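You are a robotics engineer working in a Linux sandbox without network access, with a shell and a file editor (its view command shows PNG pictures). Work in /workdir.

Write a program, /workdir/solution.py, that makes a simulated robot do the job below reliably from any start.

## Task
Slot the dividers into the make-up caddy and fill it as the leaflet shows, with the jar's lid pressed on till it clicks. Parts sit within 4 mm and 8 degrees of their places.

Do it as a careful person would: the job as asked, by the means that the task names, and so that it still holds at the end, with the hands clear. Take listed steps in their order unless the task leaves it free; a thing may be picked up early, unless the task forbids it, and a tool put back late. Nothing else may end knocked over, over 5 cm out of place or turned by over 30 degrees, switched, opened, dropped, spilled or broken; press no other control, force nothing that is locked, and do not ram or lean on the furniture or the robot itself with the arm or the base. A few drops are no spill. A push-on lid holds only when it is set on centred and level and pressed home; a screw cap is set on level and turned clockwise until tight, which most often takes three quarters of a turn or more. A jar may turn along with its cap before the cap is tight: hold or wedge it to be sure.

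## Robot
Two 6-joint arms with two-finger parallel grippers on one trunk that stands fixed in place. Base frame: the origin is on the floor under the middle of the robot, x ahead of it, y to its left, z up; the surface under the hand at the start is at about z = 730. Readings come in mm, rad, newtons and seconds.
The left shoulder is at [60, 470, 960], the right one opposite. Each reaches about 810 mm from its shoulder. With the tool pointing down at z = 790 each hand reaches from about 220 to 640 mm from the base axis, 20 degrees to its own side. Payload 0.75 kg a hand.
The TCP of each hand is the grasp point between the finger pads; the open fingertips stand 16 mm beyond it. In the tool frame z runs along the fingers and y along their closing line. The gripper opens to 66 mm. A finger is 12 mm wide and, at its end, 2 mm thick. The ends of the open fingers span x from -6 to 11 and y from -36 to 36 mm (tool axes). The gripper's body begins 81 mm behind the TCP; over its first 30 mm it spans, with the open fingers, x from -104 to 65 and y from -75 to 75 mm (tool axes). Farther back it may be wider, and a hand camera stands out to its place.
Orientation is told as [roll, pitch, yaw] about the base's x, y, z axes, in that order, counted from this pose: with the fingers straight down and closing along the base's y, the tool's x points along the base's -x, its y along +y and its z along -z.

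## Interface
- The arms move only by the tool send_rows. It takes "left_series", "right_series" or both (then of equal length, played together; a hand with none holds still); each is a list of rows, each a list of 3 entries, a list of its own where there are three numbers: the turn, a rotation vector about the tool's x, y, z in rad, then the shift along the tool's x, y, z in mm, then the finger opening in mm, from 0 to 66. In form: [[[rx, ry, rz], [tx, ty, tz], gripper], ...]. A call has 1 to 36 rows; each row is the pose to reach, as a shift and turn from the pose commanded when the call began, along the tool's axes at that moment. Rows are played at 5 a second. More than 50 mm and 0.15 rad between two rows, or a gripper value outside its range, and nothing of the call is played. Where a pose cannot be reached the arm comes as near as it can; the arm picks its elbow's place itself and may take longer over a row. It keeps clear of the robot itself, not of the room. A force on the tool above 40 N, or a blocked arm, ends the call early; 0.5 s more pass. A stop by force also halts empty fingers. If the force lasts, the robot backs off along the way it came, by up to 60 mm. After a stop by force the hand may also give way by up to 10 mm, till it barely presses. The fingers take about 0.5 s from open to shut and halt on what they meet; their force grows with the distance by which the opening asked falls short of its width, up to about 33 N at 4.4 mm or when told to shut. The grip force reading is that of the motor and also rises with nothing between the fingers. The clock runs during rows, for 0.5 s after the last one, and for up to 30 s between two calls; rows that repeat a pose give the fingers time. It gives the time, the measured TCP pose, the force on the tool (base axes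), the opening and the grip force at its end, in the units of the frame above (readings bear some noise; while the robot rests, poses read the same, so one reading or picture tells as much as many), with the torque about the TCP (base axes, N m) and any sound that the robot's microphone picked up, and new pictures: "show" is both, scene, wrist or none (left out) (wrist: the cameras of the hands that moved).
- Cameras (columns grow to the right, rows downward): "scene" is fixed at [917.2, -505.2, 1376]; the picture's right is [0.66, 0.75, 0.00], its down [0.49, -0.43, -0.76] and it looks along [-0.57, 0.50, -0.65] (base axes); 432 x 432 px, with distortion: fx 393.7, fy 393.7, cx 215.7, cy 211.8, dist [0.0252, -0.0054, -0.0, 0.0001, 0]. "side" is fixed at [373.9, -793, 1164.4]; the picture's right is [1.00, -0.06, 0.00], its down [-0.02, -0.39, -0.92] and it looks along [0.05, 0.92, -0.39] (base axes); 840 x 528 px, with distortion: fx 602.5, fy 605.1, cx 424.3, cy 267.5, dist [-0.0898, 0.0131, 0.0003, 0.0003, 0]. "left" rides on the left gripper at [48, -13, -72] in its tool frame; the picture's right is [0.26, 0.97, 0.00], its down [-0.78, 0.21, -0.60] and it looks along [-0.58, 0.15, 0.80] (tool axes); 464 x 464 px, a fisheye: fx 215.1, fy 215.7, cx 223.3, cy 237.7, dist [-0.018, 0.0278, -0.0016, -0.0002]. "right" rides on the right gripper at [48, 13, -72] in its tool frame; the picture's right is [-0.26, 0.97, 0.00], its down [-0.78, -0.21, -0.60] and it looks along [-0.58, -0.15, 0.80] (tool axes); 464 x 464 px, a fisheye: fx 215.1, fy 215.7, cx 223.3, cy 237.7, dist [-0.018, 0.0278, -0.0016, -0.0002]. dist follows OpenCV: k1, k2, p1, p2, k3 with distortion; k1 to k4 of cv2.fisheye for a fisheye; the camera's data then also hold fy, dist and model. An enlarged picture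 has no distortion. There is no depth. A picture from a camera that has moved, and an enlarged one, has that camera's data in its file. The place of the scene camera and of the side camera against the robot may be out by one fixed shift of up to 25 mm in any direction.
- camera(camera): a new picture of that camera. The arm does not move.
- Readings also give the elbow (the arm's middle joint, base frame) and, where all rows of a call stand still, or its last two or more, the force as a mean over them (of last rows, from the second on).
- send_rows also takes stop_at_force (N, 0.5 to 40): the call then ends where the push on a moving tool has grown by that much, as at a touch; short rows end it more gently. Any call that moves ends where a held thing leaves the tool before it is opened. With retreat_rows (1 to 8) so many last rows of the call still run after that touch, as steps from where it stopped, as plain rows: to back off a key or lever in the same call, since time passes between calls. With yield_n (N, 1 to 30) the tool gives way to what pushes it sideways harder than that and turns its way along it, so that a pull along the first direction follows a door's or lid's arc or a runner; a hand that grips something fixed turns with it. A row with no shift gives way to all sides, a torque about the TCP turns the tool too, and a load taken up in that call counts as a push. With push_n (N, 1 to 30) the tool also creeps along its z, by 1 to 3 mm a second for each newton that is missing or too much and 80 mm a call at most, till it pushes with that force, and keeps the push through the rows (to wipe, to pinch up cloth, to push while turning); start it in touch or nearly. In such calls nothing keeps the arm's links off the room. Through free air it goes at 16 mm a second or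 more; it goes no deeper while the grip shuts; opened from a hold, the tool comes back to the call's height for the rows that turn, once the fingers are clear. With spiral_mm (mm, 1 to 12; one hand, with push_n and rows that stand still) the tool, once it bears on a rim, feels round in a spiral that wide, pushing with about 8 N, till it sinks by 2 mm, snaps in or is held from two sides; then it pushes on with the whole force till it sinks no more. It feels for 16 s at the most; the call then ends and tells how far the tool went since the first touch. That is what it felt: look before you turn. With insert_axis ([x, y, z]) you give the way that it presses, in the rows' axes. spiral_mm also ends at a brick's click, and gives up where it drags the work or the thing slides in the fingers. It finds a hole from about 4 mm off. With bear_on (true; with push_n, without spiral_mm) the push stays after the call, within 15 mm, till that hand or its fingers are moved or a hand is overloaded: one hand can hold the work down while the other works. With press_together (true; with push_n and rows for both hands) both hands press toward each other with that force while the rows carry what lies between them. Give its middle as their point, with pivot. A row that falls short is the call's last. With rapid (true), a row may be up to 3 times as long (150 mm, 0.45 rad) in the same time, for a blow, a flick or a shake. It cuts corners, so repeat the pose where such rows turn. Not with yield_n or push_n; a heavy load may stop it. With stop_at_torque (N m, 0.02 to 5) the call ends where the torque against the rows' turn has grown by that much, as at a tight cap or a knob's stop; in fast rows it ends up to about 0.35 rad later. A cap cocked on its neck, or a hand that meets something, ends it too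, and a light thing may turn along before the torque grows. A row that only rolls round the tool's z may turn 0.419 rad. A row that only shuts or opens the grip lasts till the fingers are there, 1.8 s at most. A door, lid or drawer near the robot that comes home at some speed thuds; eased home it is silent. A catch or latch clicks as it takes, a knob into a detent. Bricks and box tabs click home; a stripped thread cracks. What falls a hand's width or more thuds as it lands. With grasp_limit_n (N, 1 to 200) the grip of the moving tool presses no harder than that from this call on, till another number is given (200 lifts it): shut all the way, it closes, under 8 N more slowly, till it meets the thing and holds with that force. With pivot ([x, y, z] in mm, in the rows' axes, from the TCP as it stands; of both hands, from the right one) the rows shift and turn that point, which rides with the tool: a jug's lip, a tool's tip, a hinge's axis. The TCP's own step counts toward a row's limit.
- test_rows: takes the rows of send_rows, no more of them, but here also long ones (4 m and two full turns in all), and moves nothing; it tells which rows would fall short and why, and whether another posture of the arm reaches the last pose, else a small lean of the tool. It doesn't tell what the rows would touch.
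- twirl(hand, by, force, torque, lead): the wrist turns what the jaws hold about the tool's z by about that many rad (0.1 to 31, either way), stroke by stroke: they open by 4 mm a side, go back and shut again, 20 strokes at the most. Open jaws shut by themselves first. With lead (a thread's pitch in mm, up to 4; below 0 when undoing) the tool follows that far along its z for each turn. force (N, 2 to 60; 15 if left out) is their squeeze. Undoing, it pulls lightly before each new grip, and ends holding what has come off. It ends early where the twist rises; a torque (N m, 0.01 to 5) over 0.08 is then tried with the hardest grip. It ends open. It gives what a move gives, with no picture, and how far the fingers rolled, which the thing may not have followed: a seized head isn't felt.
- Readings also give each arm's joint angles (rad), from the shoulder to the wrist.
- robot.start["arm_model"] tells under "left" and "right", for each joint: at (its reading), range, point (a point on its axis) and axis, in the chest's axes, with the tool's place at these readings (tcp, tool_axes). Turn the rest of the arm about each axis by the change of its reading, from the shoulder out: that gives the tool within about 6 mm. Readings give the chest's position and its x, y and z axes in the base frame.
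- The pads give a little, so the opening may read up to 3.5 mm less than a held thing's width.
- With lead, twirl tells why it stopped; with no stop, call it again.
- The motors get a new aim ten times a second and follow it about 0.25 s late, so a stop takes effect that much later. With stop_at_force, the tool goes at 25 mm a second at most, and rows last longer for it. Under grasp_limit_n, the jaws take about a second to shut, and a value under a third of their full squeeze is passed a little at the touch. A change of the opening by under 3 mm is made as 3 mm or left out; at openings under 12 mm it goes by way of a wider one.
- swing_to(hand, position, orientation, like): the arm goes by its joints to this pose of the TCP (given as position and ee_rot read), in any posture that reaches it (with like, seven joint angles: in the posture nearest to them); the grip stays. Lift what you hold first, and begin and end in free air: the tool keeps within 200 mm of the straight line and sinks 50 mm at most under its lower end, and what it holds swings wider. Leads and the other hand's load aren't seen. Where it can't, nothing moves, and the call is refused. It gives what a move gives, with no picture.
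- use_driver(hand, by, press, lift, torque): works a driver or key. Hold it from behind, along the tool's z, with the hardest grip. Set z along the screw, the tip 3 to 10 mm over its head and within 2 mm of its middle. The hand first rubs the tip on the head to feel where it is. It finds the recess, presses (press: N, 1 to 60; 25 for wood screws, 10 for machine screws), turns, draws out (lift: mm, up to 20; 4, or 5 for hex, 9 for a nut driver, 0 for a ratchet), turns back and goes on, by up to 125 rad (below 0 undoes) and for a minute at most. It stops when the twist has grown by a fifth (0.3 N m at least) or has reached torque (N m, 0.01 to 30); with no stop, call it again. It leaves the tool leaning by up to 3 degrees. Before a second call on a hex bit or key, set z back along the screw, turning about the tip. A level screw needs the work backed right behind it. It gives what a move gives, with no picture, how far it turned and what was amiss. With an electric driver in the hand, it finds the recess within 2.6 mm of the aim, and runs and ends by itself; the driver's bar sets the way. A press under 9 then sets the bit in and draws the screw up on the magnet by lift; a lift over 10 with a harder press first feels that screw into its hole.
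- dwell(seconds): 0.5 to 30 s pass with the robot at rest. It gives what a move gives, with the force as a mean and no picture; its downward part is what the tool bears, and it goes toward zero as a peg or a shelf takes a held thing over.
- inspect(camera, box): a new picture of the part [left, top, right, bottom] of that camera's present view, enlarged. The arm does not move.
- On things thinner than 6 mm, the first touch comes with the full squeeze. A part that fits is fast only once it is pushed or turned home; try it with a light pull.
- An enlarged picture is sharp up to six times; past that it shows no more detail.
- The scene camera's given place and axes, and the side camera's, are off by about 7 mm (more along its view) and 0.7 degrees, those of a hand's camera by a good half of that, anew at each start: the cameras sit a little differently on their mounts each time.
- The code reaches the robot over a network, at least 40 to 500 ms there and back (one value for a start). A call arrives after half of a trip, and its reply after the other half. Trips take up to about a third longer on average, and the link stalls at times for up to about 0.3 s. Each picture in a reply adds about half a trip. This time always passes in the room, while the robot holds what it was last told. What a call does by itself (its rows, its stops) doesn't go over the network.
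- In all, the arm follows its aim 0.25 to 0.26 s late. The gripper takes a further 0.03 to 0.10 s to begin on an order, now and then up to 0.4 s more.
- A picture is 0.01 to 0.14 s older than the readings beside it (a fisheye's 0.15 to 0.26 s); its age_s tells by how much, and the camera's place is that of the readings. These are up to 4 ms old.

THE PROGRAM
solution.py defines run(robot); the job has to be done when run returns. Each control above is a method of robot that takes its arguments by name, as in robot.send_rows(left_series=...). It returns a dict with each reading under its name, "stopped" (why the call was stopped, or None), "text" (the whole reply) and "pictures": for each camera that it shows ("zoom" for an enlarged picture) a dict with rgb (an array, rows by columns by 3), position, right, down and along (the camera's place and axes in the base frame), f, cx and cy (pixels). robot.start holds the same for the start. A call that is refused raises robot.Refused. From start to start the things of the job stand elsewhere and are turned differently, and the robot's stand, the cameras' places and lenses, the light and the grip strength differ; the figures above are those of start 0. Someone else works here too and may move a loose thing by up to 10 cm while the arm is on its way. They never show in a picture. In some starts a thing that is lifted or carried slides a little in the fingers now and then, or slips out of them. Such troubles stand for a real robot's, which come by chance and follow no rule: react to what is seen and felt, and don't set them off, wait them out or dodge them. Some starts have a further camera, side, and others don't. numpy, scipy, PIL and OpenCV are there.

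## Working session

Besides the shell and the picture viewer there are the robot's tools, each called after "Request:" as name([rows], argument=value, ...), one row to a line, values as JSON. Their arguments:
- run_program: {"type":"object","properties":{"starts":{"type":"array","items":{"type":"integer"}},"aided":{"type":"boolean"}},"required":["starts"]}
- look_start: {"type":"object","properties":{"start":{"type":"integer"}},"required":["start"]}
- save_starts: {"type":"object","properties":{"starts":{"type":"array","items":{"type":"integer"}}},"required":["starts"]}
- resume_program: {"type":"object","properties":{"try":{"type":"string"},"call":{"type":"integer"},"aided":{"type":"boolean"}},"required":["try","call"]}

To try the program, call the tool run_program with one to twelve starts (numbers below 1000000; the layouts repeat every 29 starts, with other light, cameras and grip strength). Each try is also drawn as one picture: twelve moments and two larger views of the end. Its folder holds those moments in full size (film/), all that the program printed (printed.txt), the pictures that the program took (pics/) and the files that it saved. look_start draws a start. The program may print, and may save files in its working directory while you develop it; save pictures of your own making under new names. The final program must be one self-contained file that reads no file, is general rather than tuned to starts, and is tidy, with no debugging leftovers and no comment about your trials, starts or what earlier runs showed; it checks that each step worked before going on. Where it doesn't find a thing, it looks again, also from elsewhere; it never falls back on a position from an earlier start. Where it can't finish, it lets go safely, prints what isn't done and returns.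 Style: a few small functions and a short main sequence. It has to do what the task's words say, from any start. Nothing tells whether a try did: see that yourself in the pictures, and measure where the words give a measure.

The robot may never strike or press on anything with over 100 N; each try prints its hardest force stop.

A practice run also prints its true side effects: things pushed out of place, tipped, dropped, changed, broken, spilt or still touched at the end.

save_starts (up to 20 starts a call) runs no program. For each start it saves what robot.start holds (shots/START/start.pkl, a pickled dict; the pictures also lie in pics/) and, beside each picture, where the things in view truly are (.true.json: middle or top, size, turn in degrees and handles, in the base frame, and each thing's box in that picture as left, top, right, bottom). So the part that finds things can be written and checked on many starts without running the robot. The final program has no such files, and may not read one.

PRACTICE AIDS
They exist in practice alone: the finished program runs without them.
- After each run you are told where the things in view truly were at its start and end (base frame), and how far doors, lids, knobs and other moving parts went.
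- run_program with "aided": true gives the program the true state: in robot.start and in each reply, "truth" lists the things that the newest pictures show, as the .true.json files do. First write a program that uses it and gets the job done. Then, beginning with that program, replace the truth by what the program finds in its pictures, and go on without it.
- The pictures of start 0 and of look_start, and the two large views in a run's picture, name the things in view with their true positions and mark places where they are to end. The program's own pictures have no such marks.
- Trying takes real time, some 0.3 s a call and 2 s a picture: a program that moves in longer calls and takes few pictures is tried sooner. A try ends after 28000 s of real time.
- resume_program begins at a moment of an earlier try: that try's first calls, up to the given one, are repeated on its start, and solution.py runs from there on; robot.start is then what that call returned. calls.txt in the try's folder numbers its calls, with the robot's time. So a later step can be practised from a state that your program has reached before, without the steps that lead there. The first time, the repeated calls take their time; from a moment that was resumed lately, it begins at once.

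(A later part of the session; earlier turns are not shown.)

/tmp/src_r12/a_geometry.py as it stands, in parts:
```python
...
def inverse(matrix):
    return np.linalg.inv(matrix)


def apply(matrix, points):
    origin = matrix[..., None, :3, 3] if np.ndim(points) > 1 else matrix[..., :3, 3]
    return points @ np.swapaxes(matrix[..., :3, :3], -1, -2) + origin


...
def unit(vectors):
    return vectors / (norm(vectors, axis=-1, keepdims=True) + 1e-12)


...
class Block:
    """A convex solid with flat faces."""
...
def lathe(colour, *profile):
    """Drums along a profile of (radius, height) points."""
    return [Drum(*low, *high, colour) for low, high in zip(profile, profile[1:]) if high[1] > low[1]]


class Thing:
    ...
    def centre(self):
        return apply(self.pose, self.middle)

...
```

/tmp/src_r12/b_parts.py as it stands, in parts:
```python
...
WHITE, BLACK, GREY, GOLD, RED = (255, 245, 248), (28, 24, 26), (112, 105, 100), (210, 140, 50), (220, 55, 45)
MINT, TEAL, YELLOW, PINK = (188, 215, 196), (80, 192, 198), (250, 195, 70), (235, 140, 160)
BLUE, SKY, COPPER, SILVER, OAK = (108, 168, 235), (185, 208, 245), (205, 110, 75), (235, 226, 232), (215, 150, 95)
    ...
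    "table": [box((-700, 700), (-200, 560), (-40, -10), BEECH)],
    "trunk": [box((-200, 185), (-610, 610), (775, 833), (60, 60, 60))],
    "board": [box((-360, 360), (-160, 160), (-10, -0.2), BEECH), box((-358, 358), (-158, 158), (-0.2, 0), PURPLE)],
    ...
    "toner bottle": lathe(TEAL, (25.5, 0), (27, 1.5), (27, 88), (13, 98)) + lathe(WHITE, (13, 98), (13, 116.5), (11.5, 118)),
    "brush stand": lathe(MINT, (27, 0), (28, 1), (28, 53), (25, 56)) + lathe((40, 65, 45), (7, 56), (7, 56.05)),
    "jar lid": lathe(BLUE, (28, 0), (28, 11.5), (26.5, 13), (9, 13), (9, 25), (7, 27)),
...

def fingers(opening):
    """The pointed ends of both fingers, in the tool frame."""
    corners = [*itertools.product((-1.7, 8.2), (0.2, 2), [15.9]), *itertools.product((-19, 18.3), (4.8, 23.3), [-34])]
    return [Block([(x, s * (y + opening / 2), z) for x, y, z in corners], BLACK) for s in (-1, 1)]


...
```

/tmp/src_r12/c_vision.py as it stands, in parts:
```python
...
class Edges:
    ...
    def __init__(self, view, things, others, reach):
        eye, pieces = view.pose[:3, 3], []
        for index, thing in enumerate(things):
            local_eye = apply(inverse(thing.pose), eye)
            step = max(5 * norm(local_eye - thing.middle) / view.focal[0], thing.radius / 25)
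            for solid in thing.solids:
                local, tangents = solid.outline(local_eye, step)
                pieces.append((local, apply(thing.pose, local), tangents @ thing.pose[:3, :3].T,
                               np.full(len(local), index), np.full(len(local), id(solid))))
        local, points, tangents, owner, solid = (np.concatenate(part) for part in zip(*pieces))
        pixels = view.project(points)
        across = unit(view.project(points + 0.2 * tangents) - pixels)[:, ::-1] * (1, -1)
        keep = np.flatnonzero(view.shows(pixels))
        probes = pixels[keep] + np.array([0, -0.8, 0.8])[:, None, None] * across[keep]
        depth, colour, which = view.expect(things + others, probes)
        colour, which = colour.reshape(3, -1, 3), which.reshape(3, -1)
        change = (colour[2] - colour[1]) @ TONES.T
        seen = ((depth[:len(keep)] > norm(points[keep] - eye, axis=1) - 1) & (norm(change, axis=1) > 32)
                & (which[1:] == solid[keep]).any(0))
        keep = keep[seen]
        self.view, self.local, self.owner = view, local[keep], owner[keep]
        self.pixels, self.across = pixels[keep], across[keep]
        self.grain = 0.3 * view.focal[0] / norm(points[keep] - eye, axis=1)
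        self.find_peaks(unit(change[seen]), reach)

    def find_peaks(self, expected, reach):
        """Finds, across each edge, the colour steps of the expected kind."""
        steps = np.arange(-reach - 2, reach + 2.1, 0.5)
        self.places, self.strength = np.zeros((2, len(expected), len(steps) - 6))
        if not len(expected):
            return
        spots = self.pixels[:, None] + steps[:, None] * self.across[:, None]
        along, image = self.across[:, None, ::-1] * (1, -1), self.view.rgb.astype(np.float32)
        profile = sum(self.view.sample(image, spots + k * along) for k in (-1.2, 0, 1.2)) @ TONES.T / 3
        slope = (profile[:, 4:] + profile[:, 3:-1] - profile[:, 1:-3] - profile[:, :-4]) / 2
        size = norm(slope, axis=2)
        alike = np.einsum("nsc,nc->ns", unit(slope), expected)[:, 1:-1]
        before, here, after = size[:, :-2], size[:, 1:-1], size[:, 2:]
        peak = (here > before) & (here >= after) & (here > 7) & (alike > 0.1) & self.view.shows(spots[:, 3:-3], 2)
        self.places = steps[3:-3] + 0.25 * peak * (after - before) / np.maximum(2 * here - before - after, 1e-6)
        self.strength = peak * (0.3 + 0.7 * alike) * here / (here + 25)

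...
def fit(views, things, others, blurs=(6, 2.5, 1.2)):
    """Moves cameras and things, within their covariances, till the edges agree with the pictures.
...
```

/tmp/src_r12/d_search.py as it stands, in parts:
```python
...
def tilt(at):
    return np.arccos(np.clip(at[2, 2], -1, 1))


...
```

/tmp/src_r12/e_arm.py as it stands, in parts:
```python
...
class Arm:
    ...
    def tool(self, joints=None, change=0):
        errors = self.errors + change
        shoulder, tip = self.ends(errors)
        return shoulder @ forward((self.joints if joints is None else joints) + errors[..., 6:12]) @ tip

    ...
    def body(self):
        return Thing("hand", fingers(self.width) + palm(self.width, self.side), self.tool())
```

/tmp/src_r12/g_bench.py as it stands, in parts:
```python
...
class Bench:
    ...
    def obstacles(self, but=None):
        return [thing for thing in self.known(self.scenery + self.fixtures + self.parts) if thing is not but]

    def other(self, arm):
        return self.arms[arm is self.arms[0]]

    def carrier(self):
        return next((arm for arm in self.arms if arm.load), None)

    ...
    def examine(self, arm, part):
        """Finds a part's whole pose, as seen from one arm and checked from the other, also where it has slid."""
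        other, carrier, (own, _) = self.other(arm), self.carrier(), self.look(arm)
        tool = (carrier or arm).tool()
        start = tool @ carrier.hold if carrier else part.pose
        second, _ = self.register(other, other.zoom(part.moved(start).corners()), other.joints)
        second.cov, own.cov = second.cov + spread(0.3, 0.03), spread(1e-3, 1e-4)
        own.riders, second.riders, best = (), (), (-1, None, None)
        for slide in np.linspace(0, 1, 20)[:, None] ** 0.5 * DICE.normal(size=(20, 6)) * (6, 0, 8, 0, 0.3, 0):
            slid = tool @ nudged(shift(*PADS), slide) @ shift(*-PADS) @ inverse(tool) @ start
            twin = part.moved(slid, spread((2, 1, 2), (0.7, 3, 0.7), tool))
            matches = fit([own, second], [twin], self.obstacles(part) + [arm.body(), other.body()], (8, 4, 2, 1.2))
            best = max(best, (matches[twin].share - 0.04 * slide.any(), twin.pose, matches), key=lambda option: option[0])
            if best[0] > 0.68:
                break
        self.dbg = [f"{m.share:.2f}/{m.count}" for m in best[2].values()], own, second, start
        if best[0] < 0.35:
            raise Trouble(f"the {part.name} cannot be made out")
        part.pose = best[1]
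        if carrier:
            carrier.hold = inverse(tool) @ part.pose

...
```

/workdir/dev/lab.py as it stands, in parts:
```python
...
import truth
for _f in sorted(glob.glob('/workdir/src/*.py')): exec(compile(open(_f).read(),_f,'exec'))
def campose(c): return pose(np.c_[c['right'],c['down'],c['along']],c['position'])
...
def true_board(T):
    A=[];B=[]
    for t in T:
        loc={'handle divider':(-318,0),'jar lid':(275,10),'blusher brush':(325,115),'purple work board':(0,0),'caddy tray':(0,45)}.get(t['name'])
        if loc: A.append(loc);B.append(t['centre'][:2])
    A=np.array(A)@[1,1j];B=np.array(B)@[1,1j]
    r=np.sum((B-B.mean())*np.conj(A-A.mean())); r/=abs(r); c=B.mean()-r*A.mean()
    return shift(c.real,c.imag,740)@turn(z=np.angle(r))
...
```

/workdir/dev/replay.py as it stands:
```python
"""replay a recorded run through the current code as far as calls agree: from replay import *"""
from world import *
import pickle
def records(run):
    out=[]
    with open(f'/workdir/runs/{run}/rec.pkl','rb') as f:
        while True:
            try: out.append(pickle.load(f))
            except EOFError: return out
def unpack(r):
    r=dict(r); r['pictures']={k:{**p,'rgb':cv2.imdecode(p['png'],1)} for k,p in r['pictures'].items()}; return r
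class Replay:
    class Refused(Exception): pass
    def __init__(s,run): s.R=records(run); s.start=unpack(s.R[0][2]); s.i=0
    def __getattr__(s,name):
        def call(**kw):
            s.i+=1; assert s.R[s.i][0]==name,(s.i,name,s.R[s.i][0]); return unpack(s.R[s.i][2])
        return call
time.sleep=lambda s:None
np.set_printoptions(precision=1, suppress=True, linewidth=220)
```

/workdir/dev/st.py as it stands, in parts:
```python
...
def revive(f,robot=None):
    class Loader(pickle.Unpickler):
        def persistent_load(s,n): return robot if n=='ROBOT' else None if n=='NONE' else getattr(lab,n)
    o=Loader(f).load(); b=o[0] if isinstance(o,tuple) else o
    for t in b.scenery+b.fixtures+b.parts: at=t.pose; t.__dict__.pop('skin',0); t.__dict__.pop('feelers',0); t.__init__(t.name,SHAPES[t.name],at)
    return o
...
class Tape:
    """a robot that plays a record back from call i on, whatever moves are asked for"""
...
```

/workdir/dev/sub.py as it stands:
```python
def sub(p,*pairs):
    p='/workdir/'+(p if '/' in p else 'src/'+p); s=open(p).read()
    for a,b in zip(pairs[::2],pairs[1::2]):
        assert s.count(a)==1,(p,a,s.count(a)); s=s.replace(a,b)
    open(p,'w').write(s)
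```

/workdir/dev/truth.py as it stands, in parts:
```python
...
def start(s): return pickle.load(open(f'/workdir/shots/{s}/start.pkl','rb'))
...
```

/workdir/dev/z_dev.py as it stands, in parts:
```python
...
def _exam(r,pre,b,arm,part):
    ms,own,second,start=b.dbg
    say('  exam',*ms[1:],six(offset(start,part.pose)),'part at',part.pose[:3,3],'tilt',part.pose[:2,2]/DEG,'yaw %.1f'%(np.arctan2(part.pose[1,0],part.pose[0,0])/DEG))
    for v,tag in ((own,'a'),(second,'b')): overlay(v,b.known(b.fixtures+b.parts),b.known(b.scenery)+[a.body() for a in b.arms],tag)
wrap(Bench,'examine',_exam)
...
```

View /workdir/view/a.png

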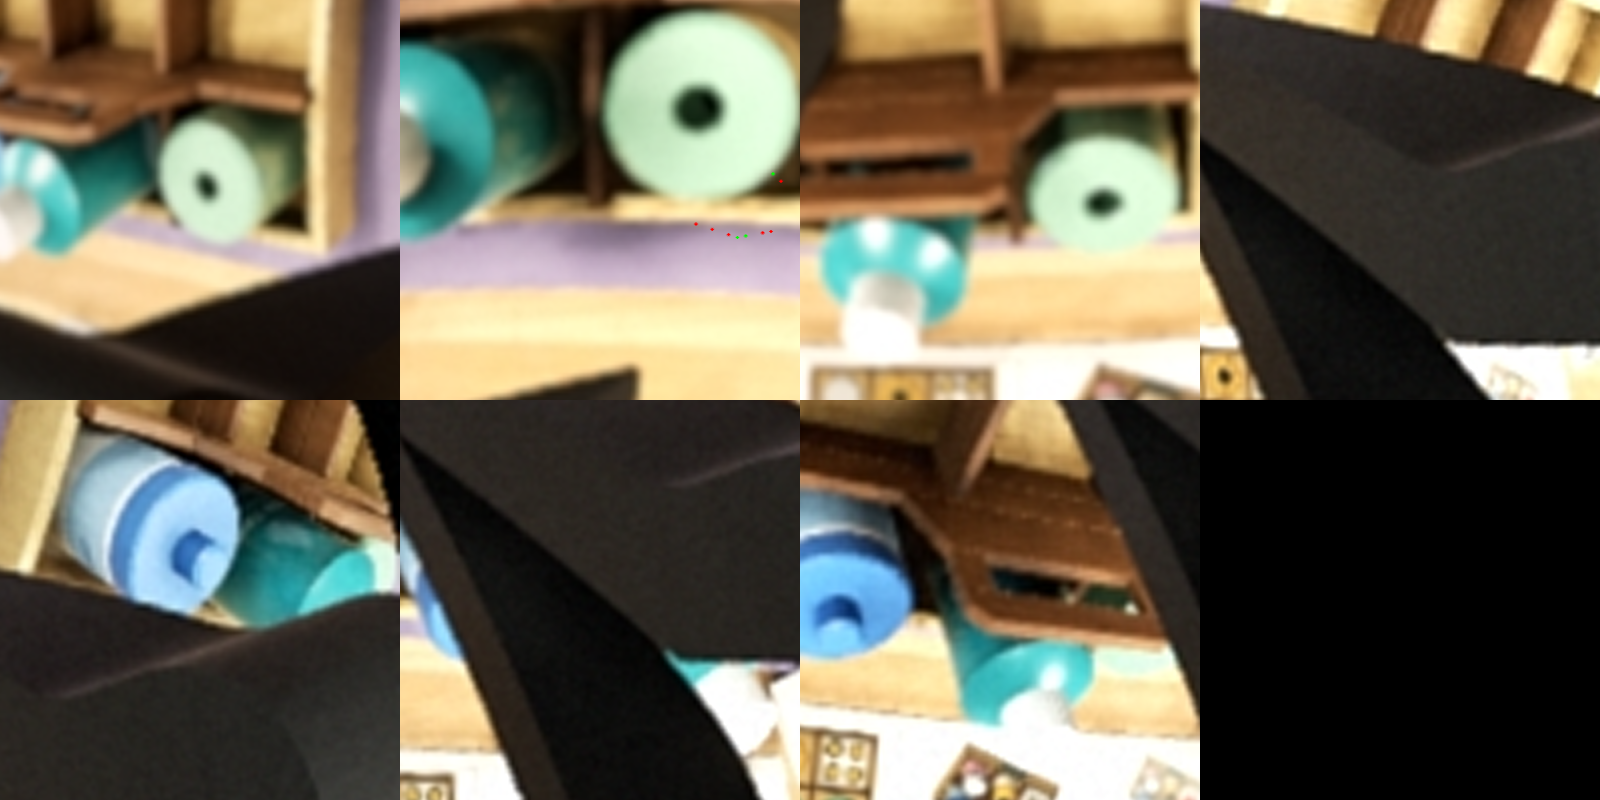

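```bash
cd /workdir/dev && cat /tmp/cases.out; cat > t33.py <<'E'
"""python t33.py TAG RUN... : examine on saved cases; error of the part's middle in its base's frame -> /tmp/ex_TAG_RUN.pkl"""
from st import *
def cases(run):
    with open(f'/workdir/runs/{run}/cases.pkl','rb') as f:
        while True:
            try: yield pickle.load(f)
            except EOFError: return
if __name__=='__main__':
  only=os.environ.get('ONLY','')
  for run in sys.argv[2:]:
    T=Tape(run); out=[]; Bi=inverse(true_board(T.start['truth']))
    for kind,n,blob in cases(run):
        if kind!='examine': continue
        T.i=n; b,arm,part=revive(io.BytesIO(blob),T)[:3]
        if only not in part.name or norm(arm.tool()[:2,3]-(0,45))>130: continue
        try: b.examine(arm,part)
        except Trouble: print(run,n,'trouble'); continue
        except AssertionError: continue
        tr=T.R[T.i][2]['truth']; cs=[(apply(Bi,np.array(t['centre'])),t['tilt']) for t in tr if t['name']==part.name]
        if not cs: continue
        c,tl=min(cs,key=lambda c:norm(c[0]-part.centre()))
        out.append((part.name,n,part.centre()-c,tilt(part.pose)/DEG-tl,bool(b.carrier()),b.dbg[0][0]))
    pickle.dump(out,open(f'/tmp/ex_{sys.argv[1]}_{run}.pkl','wb'))
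E
cat > t34.py <<'E'
import pickle,glob,sys,numpy as np
np.set_printoptions(precision=2,suppress=True)
for tag in sys.argv[1:]:
    D={}
    for f in glob.glob(f'/tmp/ex_{tag}_*'):
        o=pickle.load(open(f,'rb')); base=pickle.load(open(f.replace(f'ex_{tag}_','ex_old_'),'rb')) if glob.glob(f.replace(f'ex_{tag}_','ex_old_')) else o; m=np.median([x[2] for x in base],0)*(1,1,0)
        for x in o: D.setdefault(x[0],[]).append((*(x[2]-m),x[3],x[4],int(f.split('start')[1][:-4]),x[1],float(x[5].split('/')[0])))
    for n,v in sorted(D.items()):
        v=np.array(v); r=np.hypot(v[:,0],v[:,1]); free=v[:,4]==0
        print(tag,f'{n:16s}{len(v):4d} mean',v[:,:3].mean(0),'sd',v[:,:4].std(0),f'r95 {np.percentile(r,95):.1f} free max {r[free].max():.1f} share {v[:,7].mean():.2f} worst',*[f'{v[i,5]:.0f}:{v[i,6]:.0f}={r[i]:.1f}' for i in np.argsort(-r)[:3]])
E
sleep 240; cat /tmp/cases.out | wc -l
```

```text
013_start0 136 bad 0
013_start1 173 bad 3
013_start11 132 bad 1
013_start17 126 bad 1
013_start2 142 bad 3
9
```

```bash
cd /workdir/dev && sed -i "s#glob.glob('/workdir/src/\*.py')#glob.glob(os.environ.get('SRC','/workdir/src')+'/*.py')#" lab.py && python - <<'E'
from sub import sub
sub('b_parts.py','(-200, 185)','(-200, 178)',
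'''lathe(MINT, (27, 0), (28, 1), (28, 53), (25, 56)) + lathe((40, 65, 45), (7, 56), (7, 56.05)),''',
'''lathe((150, 180, 155), (27, 0), (28, 1), (28, 53), (25, 56)) + lathe(MINT, (25, 56), (25, 56.05))
    + lathe((40, 65, 45), (7, 56), (7, 56.1)),''',
'''def fingers(opening):
    """The pointed ends of both fingers, in the tool frame."""''','''def fingers(*openings):
    """The pointed ends of both fingers, in the tool frame; for two openings, the room that they sweep."""''',
'''[Block([(x, s * (y + opening / 2), z) for x, y, z in corners], BLACK) for s in (-1, 1)]''',
'''[Block([(x, s * (y + gap / 2), z) for x, y, z in corners for gap in openings], BLACK) for s in (-1, 1)]''')
sub('c_vision.py','''        self.find_peaks(unit(change[seen]), reach)

    def find_peaks(self, expected, reach):
        """Finds, across each edge, the colour steps of the expected kind."""''','''        mirrors = [id(solid) for thing in things for solid in thing.solids if solid.colour == SILVER]
        self.find_peaks(unit(change[seen]), np.isin(solid[keep], mirrors), reach)

    def find_peaks(self, expected, mirrored, reach):
        """Finds, across each edge, the colour steps of the expected kind; on bare metal, of any kind."""''',
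'''        alike = np.einsum("nsc,nc->ns", unit(slope), expected)[:, 1:-1]
''','''        alike = np.where(mirrored[:, None], 0.7, np.einsum("nsc,nc->ns", unit(slope), expected)[:, 1:-1])
''')
sub('g_bench.py','''            matches = fit([own, second], [twin], self.obstacles(part) + [arm.body(), other.body()], (8, 4, 2, 1.2))
''','''            matches = fit([copy.copy(own), copy.copy(second)], [twin], cover, (8, 4, 2, 1.2))
''','''        own.riders, second.riders, best = (), (), (-1, None, None)
''','''        own.riders, second.riders, best = (), (), (-1, None, None)
        cover = self.obstacles(part) + [arm.body(), other.body()]
''','''for m in best[2].values()], own, second, start''','''for m in best[2].values()], *list(best[2])[1:], start''')
E
sed -i "s/overlay(v,b.known(b.fixtures+b.parts),b.known(b.scenery)+\[a.body/overlay(v,list({part,*b.known(b.fixtures+b.parts)}),b.known(b.scenery)+[a.body/" z_dev.py
while pgrep -f cases.py >/dev/null; do sleep 5; done
time (SRC=/tmp/src_r12 python t33.py old 013_start{0,1,5} & SRC=/tmp/src_r12 python t33.py old 013_start{11,20,22}; wait); python t34.py old
```

```text
old blusher brush     43 mean [-0.38  0.42  0.56] sd [0.48 0.36 0.49 0.31] r95 1.4 free max 0.5 share 0.73 worst 0:301=1.6 1:500=1.6 0:288=1.4
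old brush stand       55 mean [ 1.32  0.43 -0.29] sd [1.42 1.07 1.06 1.63] r95 4.5 free max 6.1 share 0.65 worst 5:239=6.5 5:290=6.1 5:278=4.9
old cold cream jar    38 mean [-0.1   0.24  0.24] sd [0.4  0.64 0.39 0.42] r95 1.7 free max 2.0 share 0.58 worst 5:457=2.0 5:453=1.8 5:443=1.7
old cologne bottle    39 mean [ 0.03 -0.24  0.14] sd [0.41 0.38 0.29 0.2 ] r95 0.9 free max 0.9 share 0.79 worst 20:409=1.0 22:443=0.9 22:435=0.9
old cotton pad jar    39 mean [ 0.17  0.09 -0.07] sd [0.56 0.51 1.05 0.4 ] r95 1.2 free max 1.1 share 0.75 worst 20:203=2.2 0:187=1.8 0:205=1.1
old gold lipstick    190 mean [-0.05 -0.38  0.47] sd [0.85 0.68 0.57 1.4 ] r95 2.3 free max 2.1 share 0.78 worst 1:803=3.0 1:800=2.7 1:724=2.6
old handle divider    71 mean [-0.18  0.28  0.07] sd [0.51 0.35 0.4  0.42] r95 1.2 free max 0.6 share 0.78 worst 1:133=1.5 1:109=1.4 1:197=1.4
old jar lid           25 mean [-0.07  0.22  0.25] sd [0.62 0.39 0.41 0.21] r95 1.6 free max 0.9 share 0.83 worst 1:483=1.9 1:467=1.7 1:470=1.2
old lipstick holder   39 mean [-0.23  0.16  0.25] sd [0.39 0.37 0.31 0.24] r95 1.0 free max 0.7 share 0.92 worst 0:335=1.1 11:395=1.0 11:399=1.0
old short divider     87 mean [ 0.03 -0.01  0.67] sd [0.71 0.5  1.06 1.07] r95 1.5 free max 1.6 share 0.73 worst 0:48=1.7 1:48=1.6 11:67=1.6
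old toner bottle      41 mean [ 0.18 -0.18  0.28] sd [0.35 0.49 0.41 0.36] r95 1.2 free max 1.3 share 0.78 worst 20:157=1.3 22:205=1.3 0:155=1.2
real	4m54.302s
user	8m13.933s
sys	0m1.431s
```

```bash
cd /workdir; ls; wc -l src/*.py
```

```text
dev
pics
runs
shots
solution.py
src
start0
view
  251 src/a_geometry.py
   60 src/b_parts.py
  151 src/c_vision.py
  183 src/d_search.py
  198 src/e_arm.py
  206 src/f_plan.py
  191 src/g_bench.py
  205 src/h_skills.py
   63 src/i_main.py
 1508 total
```

```bash
cd /workdir; cat src/a_*.py src/b_*.py
```

```text
"""Builds the make-up caddy in the leaflet's order, guided by the two hand cameras.

All poses are 4x4 matrices in mm. The parts' shapes are fitted to the edges in the
pictures; this gives where the parts are and where the hands truly are.
"""
import copy
import itertools
import time
from collections import namedtuple
from contextlib import suppress
from functools import cache, cached_property

import cv2
import numpy as np
from numpy.linalg import norm
from scipy.linalg import block_diag
from scipy.spatial import ConvexHull
from scipy.spatial.transform import Rotation

DEG = np.pi / 180
UP = np.array([0.0, 0.0, 1.0])
DOWN = np.diag([-1.0, 1.0, -1.0, 1.0])
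DICE = np.random.default_rng(0)


# ---------------------------------------------------------------- poses

def pose(rot=np.eye(3), at=(0, 0, 0)):
    """One pose, or a stack of them."""
    matrix = np.zeros(np.broadcast_shapes(np.shape(rot)[:-2], np.shape(at)[:-1]) + (4, 4))
    matrix[..., :3, :3], matrix[..., :3, 3], matrix[..., 3, 3] = rot, at, 1
    return matrix


def vector(*parts):
    return np.stack(np.broadcast_arrays(*parts), -1).astype(float)


def turn(x=0.0, y=0.0, z=0.0):
    angles = vector(x, y, z)
    return pose(Rotation.from_rotvec(angles.reshape(-1, 3)).as_matrix().reshape(angles.shape + (3,)))


def shift(x=0.0, y=0.0, z=0.0):
    return pose(at=vector(x, y, z))


def inverse(matrix):
    return np.linalg.inv(matrix)


def apply(matrix, points):
    origin = matrix[..., None, :3, 3] if np.ndim(points) > 1 else matrix[..., :3, 3]
    return points @ np.swapaxes(matrix[..., :3, :3], -1, -2) + origin


def nudged(matrix, step):
    """The pose after a shift step[:3] and a turn step[3:] about its own origin."""
    return pose((turn(*step.T[3:]) @ matrix)[..., :3, :3], matrix[..., :3, 3] + step[..., :3])


def offset(start, end):
    """The step that nudges start into end."""
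    rot = Rotation.from_matrix(end[:3, :3] @ start[:3, :3].T)
    return np.r_[end[:3, 3] - start[:3, 3], rot.as_rotvec()]


def unit(vectors):
    return vectors / (norm(vectors, axis=-1, keepdims=True) + 1e-12)


def spread(mm, degrees, frame=np.eye(4)):
    """The covariance of a pose, from its standard deviations along a frame's axes."""
    axes = np.kron(np.eye(2), frame[:3, :3])
    return axes @ np.diag(np.r_[np.ones(3) * mm, np.ones(3) * degrees * DEG] ** 2) @ axes.T


# ---------------------------------------------------------------- solids

def along_lines(lines, step):
    """Evenly spaced points on line segments, and the lines' directions there."""
    spans = lines[:, 1] - lines[:, 0]
    counts = np.round(norm(spans, axis=1) / step).astype(int)
    which = np.repeat(np.arange(len(lines)), counts)
    share = (np.arange(len(which)) - (np.cumsum(counts) - counts)[which] + 0.5) / counts[which]
    return lines[which, 0] + share[:, None] * spans[which], unit(spans)[which]


class Block:
    """A convex solid with flat faces."""

    def __init__(self, corners, colour):
        self.corners, self.colour = np.unique(np.array(corners, float), axis=0), colour
        planes = np.unique(ConvexHull(self.corners).equations.round(6), axis=0)
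        self.normals, self.levels = planes[:, :3], planes[:, 3]
        on = np.abs(self.corners @ self.normals.T + self.levels) < 0.01
        pairs = itertools.combinations(range(len(on)), 2)
        self.lines = self.corners[[[a, b] for a, b in pairs if (on[a] & on[b]).sum() > 1], :]

    def gap(self, points):
        return (self.normals @ points.T + self.levels[:, None]).max(0)

    def hit(self, eye, rays):
        """Where rays enter the solid (inf for a miss), and the surface normals there."""
        slope = self.normals @ rays.T + 1e-12
        depth = -(self.normals @ eye + self.levels)[:, None] / slope
        entries = np.where(slope < 0, depth, -np.inf)
        enter, leave = entries.max(0), np.where(slope > 0, depth, np.inf).min(0)
        return np.where((0 < enter) & (enter < leave), enter, np.inf), self.normals[entries.argmax(0)]

    def outline(self, eye, step):
        return along_lines(self.lines, step)


class Drum:
    """An upright cylinder or cut cone."""

    def __init__(self, r0, z0, r1, z1, colour, x=0.0, y=0.0):
        self.rings, self.colour, self.axis = ((r0, z0), (r1, z1)), colour, np.array([x, y, 0.0])
        self.z0, self.z1, self.taper = z0, z1, (r1 - r0) / (z1 - z0)
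        self.waist = r0 - self.taper * z0
        self.corners = np.vstack([self.ring(r, z, np.arange(4) * np.pi / 2) for r, z in self.rings])

    def ring(self, radius, z, angles):
        return self.axis + np.stack([radius * np.cos(angles), radius * np.sin(angles), z + 0 * angles], 1)

    def gap(self, points):
        x, y, z = (points - self.axis).T
        side = (np.hypot(x, y) - self.waist - self.taper * z) / np.hypot(1, self.taper)
        return np.maximum(side, np.maximum(self.z0 - z, z - self.z1))

    def hit(self, eye, rays):
        eye, (x, y, z) = eye - self.axis, rays.T
        wide = self.waist + self.taper * eye[2]
        a = x * x + y * y - (self.taper * z) ** 2 + 1e-12
        b = eye[0] * x + eye[1] * y - wide * self.taper * z
        root = b * b - a * (eye[0] ** 2 + eye[1] ** 2 - wide ** 2)
        depth = (-b - np.sqrt(np.abs(root))) / a
        level = eye[2] + depth * z
        normals = unit(np.stack([eye[0] + depth * x, eye[1] + depth * y,
                                 -self.taper * (self.waist + self.taper * level)], 1))
        depth[(root < 0) | (depth < 0) | (level < self.z0) | (level > self.z1)] = np.inf
        for (radius, end), facing in zip(self.rings, (-1, 1)):
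            if facing * (eye[2] - end) > 0:
                far = (end - eye[2]) / (z + 1e-12)
                on = (far > 0) & (np.hypot(eye[0] + far * x, eye[1] + far * y) < radius)
                depth[on], normals[on] = far[on], facing * UP
        return depth, normals

    def outline(self, eye, step):
        pieces = []
        for radius, z in self.rings:
            angles = np.linspace(0, 2 * np.pi, int(2 * np.pi * radius / step) + 3, endpoint=False)
            pieces.append((self.ring(radius, z, angles), self.ring(1, 0, angles + np.pi / 2) - self.axis))
        x, y, z = eye - self.axis
        grazing = (self.waist + self.taper * z) / (np.hypot(x, y) + 1e-9)
        if abs(grazing) < 1:
            angles = np.arctan2(y, x) + np.arccos(grazing) * np.array([-1, 1])
            pieces.append(along_lines(np.stack([self.ring(r, z, angles) for r, z in self.rings], 1), step))
        return [np.vstack(part) for part in zip(*pieces)]


def box(xs, ys, zs, colour):
    return Block(list(itertools.product(xs, ys, zs)), colour)


def plate(outline, ys, colour):
    return Block([(x, y, z) for x, z in outline for y in ys], colour)


def lathe(colour, *profile):
    """Drums along a profile of (radius, height) points."""
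    return [Drum(*low, *high, colour) for low, high in zip(profile, profile[1:]) if high[1] > low[1]]


class Thing:
    """A rigid body: its solids, where it is believed to be, and how sure that is."""

    def __init__(self, name, solids, at=np.eye(4)):
        self.name, self.solids, self.pose, self.cov = name, solids, at, spread(1, 1)
        corners = np.vstack([solid.corners for solid in solids])
        self.low, self.high = corners.min(0), corners.max(0)
        self.middle, self.radius = (self.low + self.high) / 2, norm(self.high - self.low) / 2

    def centre(self):
        return apply(self.pose, self.middle)

    def moved(self, at, cov=None):
        twin = copy.copy(self)
        twin.pose, twin.cov = at, cov
        return twin

    @cached_property
    def skin(self):
        """Scattered points on the surface in random order, their normals and their colours."""
        found = []
        for eye in self.middle + 3 * self.radius * unit(DICE.normal(size=(40, 3))):
            rays = unit(DICE.uniform(self.low, self.high, (40, 3)) - eye)
            depth, colours, normals, _ = trace([self.moved(pose())], eye, rays)
            found.append(np.stack([eye + depth[:, None] * rays, normals, colours], 1)[depth < np.inf])
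        return DICE.permutation(np.vstack(found)).transpose(1, 0, 2)

    @cached_property
    def feelers(self):
        """Points that stand for the thing in tests for collisions."""
        points = np.vstack([solid.corners for solid in self.solids]
                           + [solid.outline(UP, 4)[0] for solid in self.solids] + [self.skin[0]])
        return points[np.unique(points // (5 + self.radius / 9), axis=0, return_index=True)[1]]

    def corners(self):
        return apply(self.pose, np.array(list(itertools.product(*zip(self.low, self.high)))))


def clearance(points, things, limit=20.0):
    """The least gap between each set of points and any of the things, up to a limit."""
    columns = np.ascontiguousarray(points.reshape(-1, 3).T)
    gaps = np.full(columns.shape[1], limit)
    for thing in things:
        low, high = thing.corners().min(0) - limit, thing.corners().max(0) + limit
        near = np.flatnonzero(((columns > low[:, None]) & (columns < high[:, None])).all(0))
        local = (columns.T[near] - thing.pose[:3, 3]) @ thing.pose[:3, :3]
        for solid in thing.solids if len(near) else ():
            gaps[near] = np.minimum(gaps[near], solid.gap(local))
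    return gaps.reshape(points.shape[:-1]).min(-1)


def trace(things, eye, rays):
    """For each ray: the depth, colour, normal and identity of the first solid that it meets."""
    depth, which = np.full(len(rays), np.inf), np.zeros(len(rays), int)
    colours, normals = np.full(rays.shape, 90.0), np.zeros(rays.shape)
    for thing in things:
        towards = thing.centre() - eye
        clear = towards @ towards - thing.radius ** 2
        near = np.flatnonzero(rays @ towards > np.sqrt(clear)) if clear > 0 else np.arange(len(rays))
        rot = thing.pose[:3, :3]
        local_eye, local_rays = (eye - thing.pose[:3, 3]) @ rot, rays[near] @ rot
        for solid in thing.solids if len(near) else ():
            far, facing = solid.hit(local_eye, local_rays)
            first = far < depth[near]
            hits = near[first]
            depth[hits], colours[hits], which[hits] = far[first], solid.colour, id(solid)
            normals[hits] = facing[first] @ rot.T
    return depth, colours, normals, which


def dropped(thing, poses, ground):
    """The poses, raised or lowered till the thing rests on what is under it."""
    sky = 1e5 * UP
    lines = (apply(poses, thing.feelers) - sky).reshape(-1, 3)
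    free = np.minimum(trace(ground, sky, unit(lines))[0] - norm(lines, axis=1), 1000)
    return shift(z=-free.reshape(poses.shape[:-2] + (-1,)).min(-1)) @ poses


# ---------------------------------------------------------------- the kit

PURPLE, BEECH, PINE, WALNUT = (172, 149, 186), (240, 200, 150), (240, 195, 130), (160, 100, 68)
WHITE, BLACK, GREY, GOLD, RED = (255, 245, 248), (28, 24, 26), (112, 105, 100), (210, 140, 50), (220, 55, 45)
MINT, TEAL, YELLOW, PINK = (188, 215, 196), (80, 192, 198), (250, 195, 70), (235, 140, 160)
BLUE, SKY, COPPER, SILVER, OAK = (108, 168, 235), (185, 208, 245), (205, 110, 75), (235, 226, 232), (215, 150, 95)
WELLS = [(14.5, 14.5), (-14.5, 14.5), (14.5, -14.5), (-14.5, -14.5)]

SHAPES = {
    "table": [box((-700, 700), (-200, 560), (-40, -10), BEECH)],
    "trunk": [box((-200, 178), (-610, 610), (775, 833), (60, 60, 60))],
    "board": [box((-360, 360), (-160, 160), (-10, -0.2), BEECH), box((-358, 358), (-158, 158), (-0.2, 0), PURPLE)],
    "socket": [Drum(14, 0, 14, 35, OAK, 325, 115)],
    "rack": [box((x + 3.2 * s, x + 9 * s), (y - 8, y + 8), (0, 12), OAK)
             for x in (-218, -268, -318) for y in (-55, 55) for s in (-1, 1)],
    "leaflet": [Block([(x, y + d, z) for x in (-210, 210) for y, z in ((0, 0), (140, 263)) for d in (0, 3)], WHITE)],
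    "tray": [box((-112, 112), (-68, 68), (0, 6), (245, 210, 148))]
    + [box((-120, 120), (68 * s, 76 * s), (0, 32), PINE) for s in (-1, 1)]
    + [box((112 * s, 120 * s), (-68, 68), (0, 32), PINE) for s in (-1, 1)],
    "short divider": [box((-71, 71), (-2.5, 2.5), (0, 18), WALNUT)]
    + [box((3.5 * s, 71 * s), (-2.5, 2.5), (18, 36), WALNUT) for s in (-1, 1)],
    "handle divider": [box(xs, (-3, 3), (0, 18), WALNUT) for xs in ((-115, -41), (-35, 35), (41, 115))]
    + [box((-115, 115), (-3, 3), (18, 36), WALNUT),
       plate([(-60, 36), (60, 36), (46, 62), (-46, 62)], (-3, 3), WALNUT),
       plate([(-46, 82), (46, 82), (46, 90), (40, 96), (-40, 96), (-46, 90)], (-3, 3), WALNUT)]
    + [box((34 * s, 46 * s), (-3, 3), (62, 82), WALNUT) for s in (-1, 1)],
    "cotton pad jar": lathe(WHITE, (25.5, 0), (27, 1.5), (27, 24)) + lathe(SKY, (27, 24), (27, 48))
    + lathe(WHITE, (27, 48), (27, 52), (24.9, 52), (24.9, 58)) + lathe((218, 210, 210), (21.9, 58), (21.9, 58.05)),
    "toner bottle": lathe(TEAL, (25.5, 0), (27, 1.5), (27, 88), (13, 98)) + lathe(WHITE, (13, 98), (13, 116.5), (11.5, 118)),
    "brush stand": lathe((150, 180, 155), (27, 0), (28, 1), (28, 53), (25, 56)) + lathe(MINT, (25, 56), (25, 56.05))
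    + lathe((40, 65, 45), (7, 56), (7, 56.1)),
    "jar lid": lathe(BLUE, (28, 0), (28, 11.5), (26.5, 13), (9, 13), (9, 25), (7, 27)),
    "blusher brush": lathe(PINK, (6, 0), (6, 78)) + lathe(COPPER, (6.2, 78), (7.4, 100))
    + lathe((130, 80, 55), (7.4, 100), (13, 118), (10.5, 130), (5, 135)),
    "cold cream jar": lathe(PINK, (25, 0), (27.2, 2), (27.2, 42)) + lathe(SILVER, (27.5, 42), (27.5, 56), (25.5, 58)),
    "cologne bottle": lathe(YELLOW, (23.5, 0), (26, 2.5), (26, 14)) + lathe(WHITE, (26, 14), (26, 40.3))
    + lathe(YELLOW, (26, 40.3), (26, 49.5), (20.5, 57.5), (8.5, 60), (8.5, 63)) + lathe(BLACK, (13, 62.5), (13, 82), (11, 84)),
    "lipstick holder": [box((-29, 29), (-29, 29), (0, 52), WHITE)]
    + [Drum(10.7, 52, 10.7, 52.05, GREY, x, y) for x, y in WELLS],
    "gold lipstick": lathe(BLACK, (10, 0), (10, 30)) + lathe(RED, (10, 30), (10, 34))
    + lathe(GOLD, (10, 34), (10, 68.5), (8.5, 70)),
}
STABLE = [name for name in SHAPES if "divider" not in name and name != "blusher brush"]


def fingers(*openings):
    """The pointed ends of both fingers, in the tool frame; for two openings, the room that they sweep."""
    corners = [*itertools.product((-1.7, 8.2), (0.2, 2), [15.9]), *itertools.product((-19, 18.3), (4.8, 23.3), [-34])]
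    return [Block([(x, s * (y + gap / 2), z) for x, y, z in corners for gap in openings], BLACK) for s in (-1, 1)]


def palm(opening, side):
    """The rest of the gripper, in the tool frame."""
    knuckle = [(-21, -33), (20, -33), (26, -42), (26, -52), (19, -70), (-21, -70), (-29, -52), (-29, -42)]
    return [plate(knuckle, (s * (opening / 2 + 5), s * (opening / 2 + 29)), BLACK) for s in (-1, 1)] + [
        box((-28, 28), (-76, 76), (-97, -70), BLACK), box((-36, 26), (-26, 26), (-215, -97), BLACK),
        plate([(-36, -105), (-36, -135), (-75, -135), (-115, -114), (-104, -92)], (-22, 22), BLACK),
        box((28, 65), (side * -26, 0), (-94, -69), BLACK)]
```

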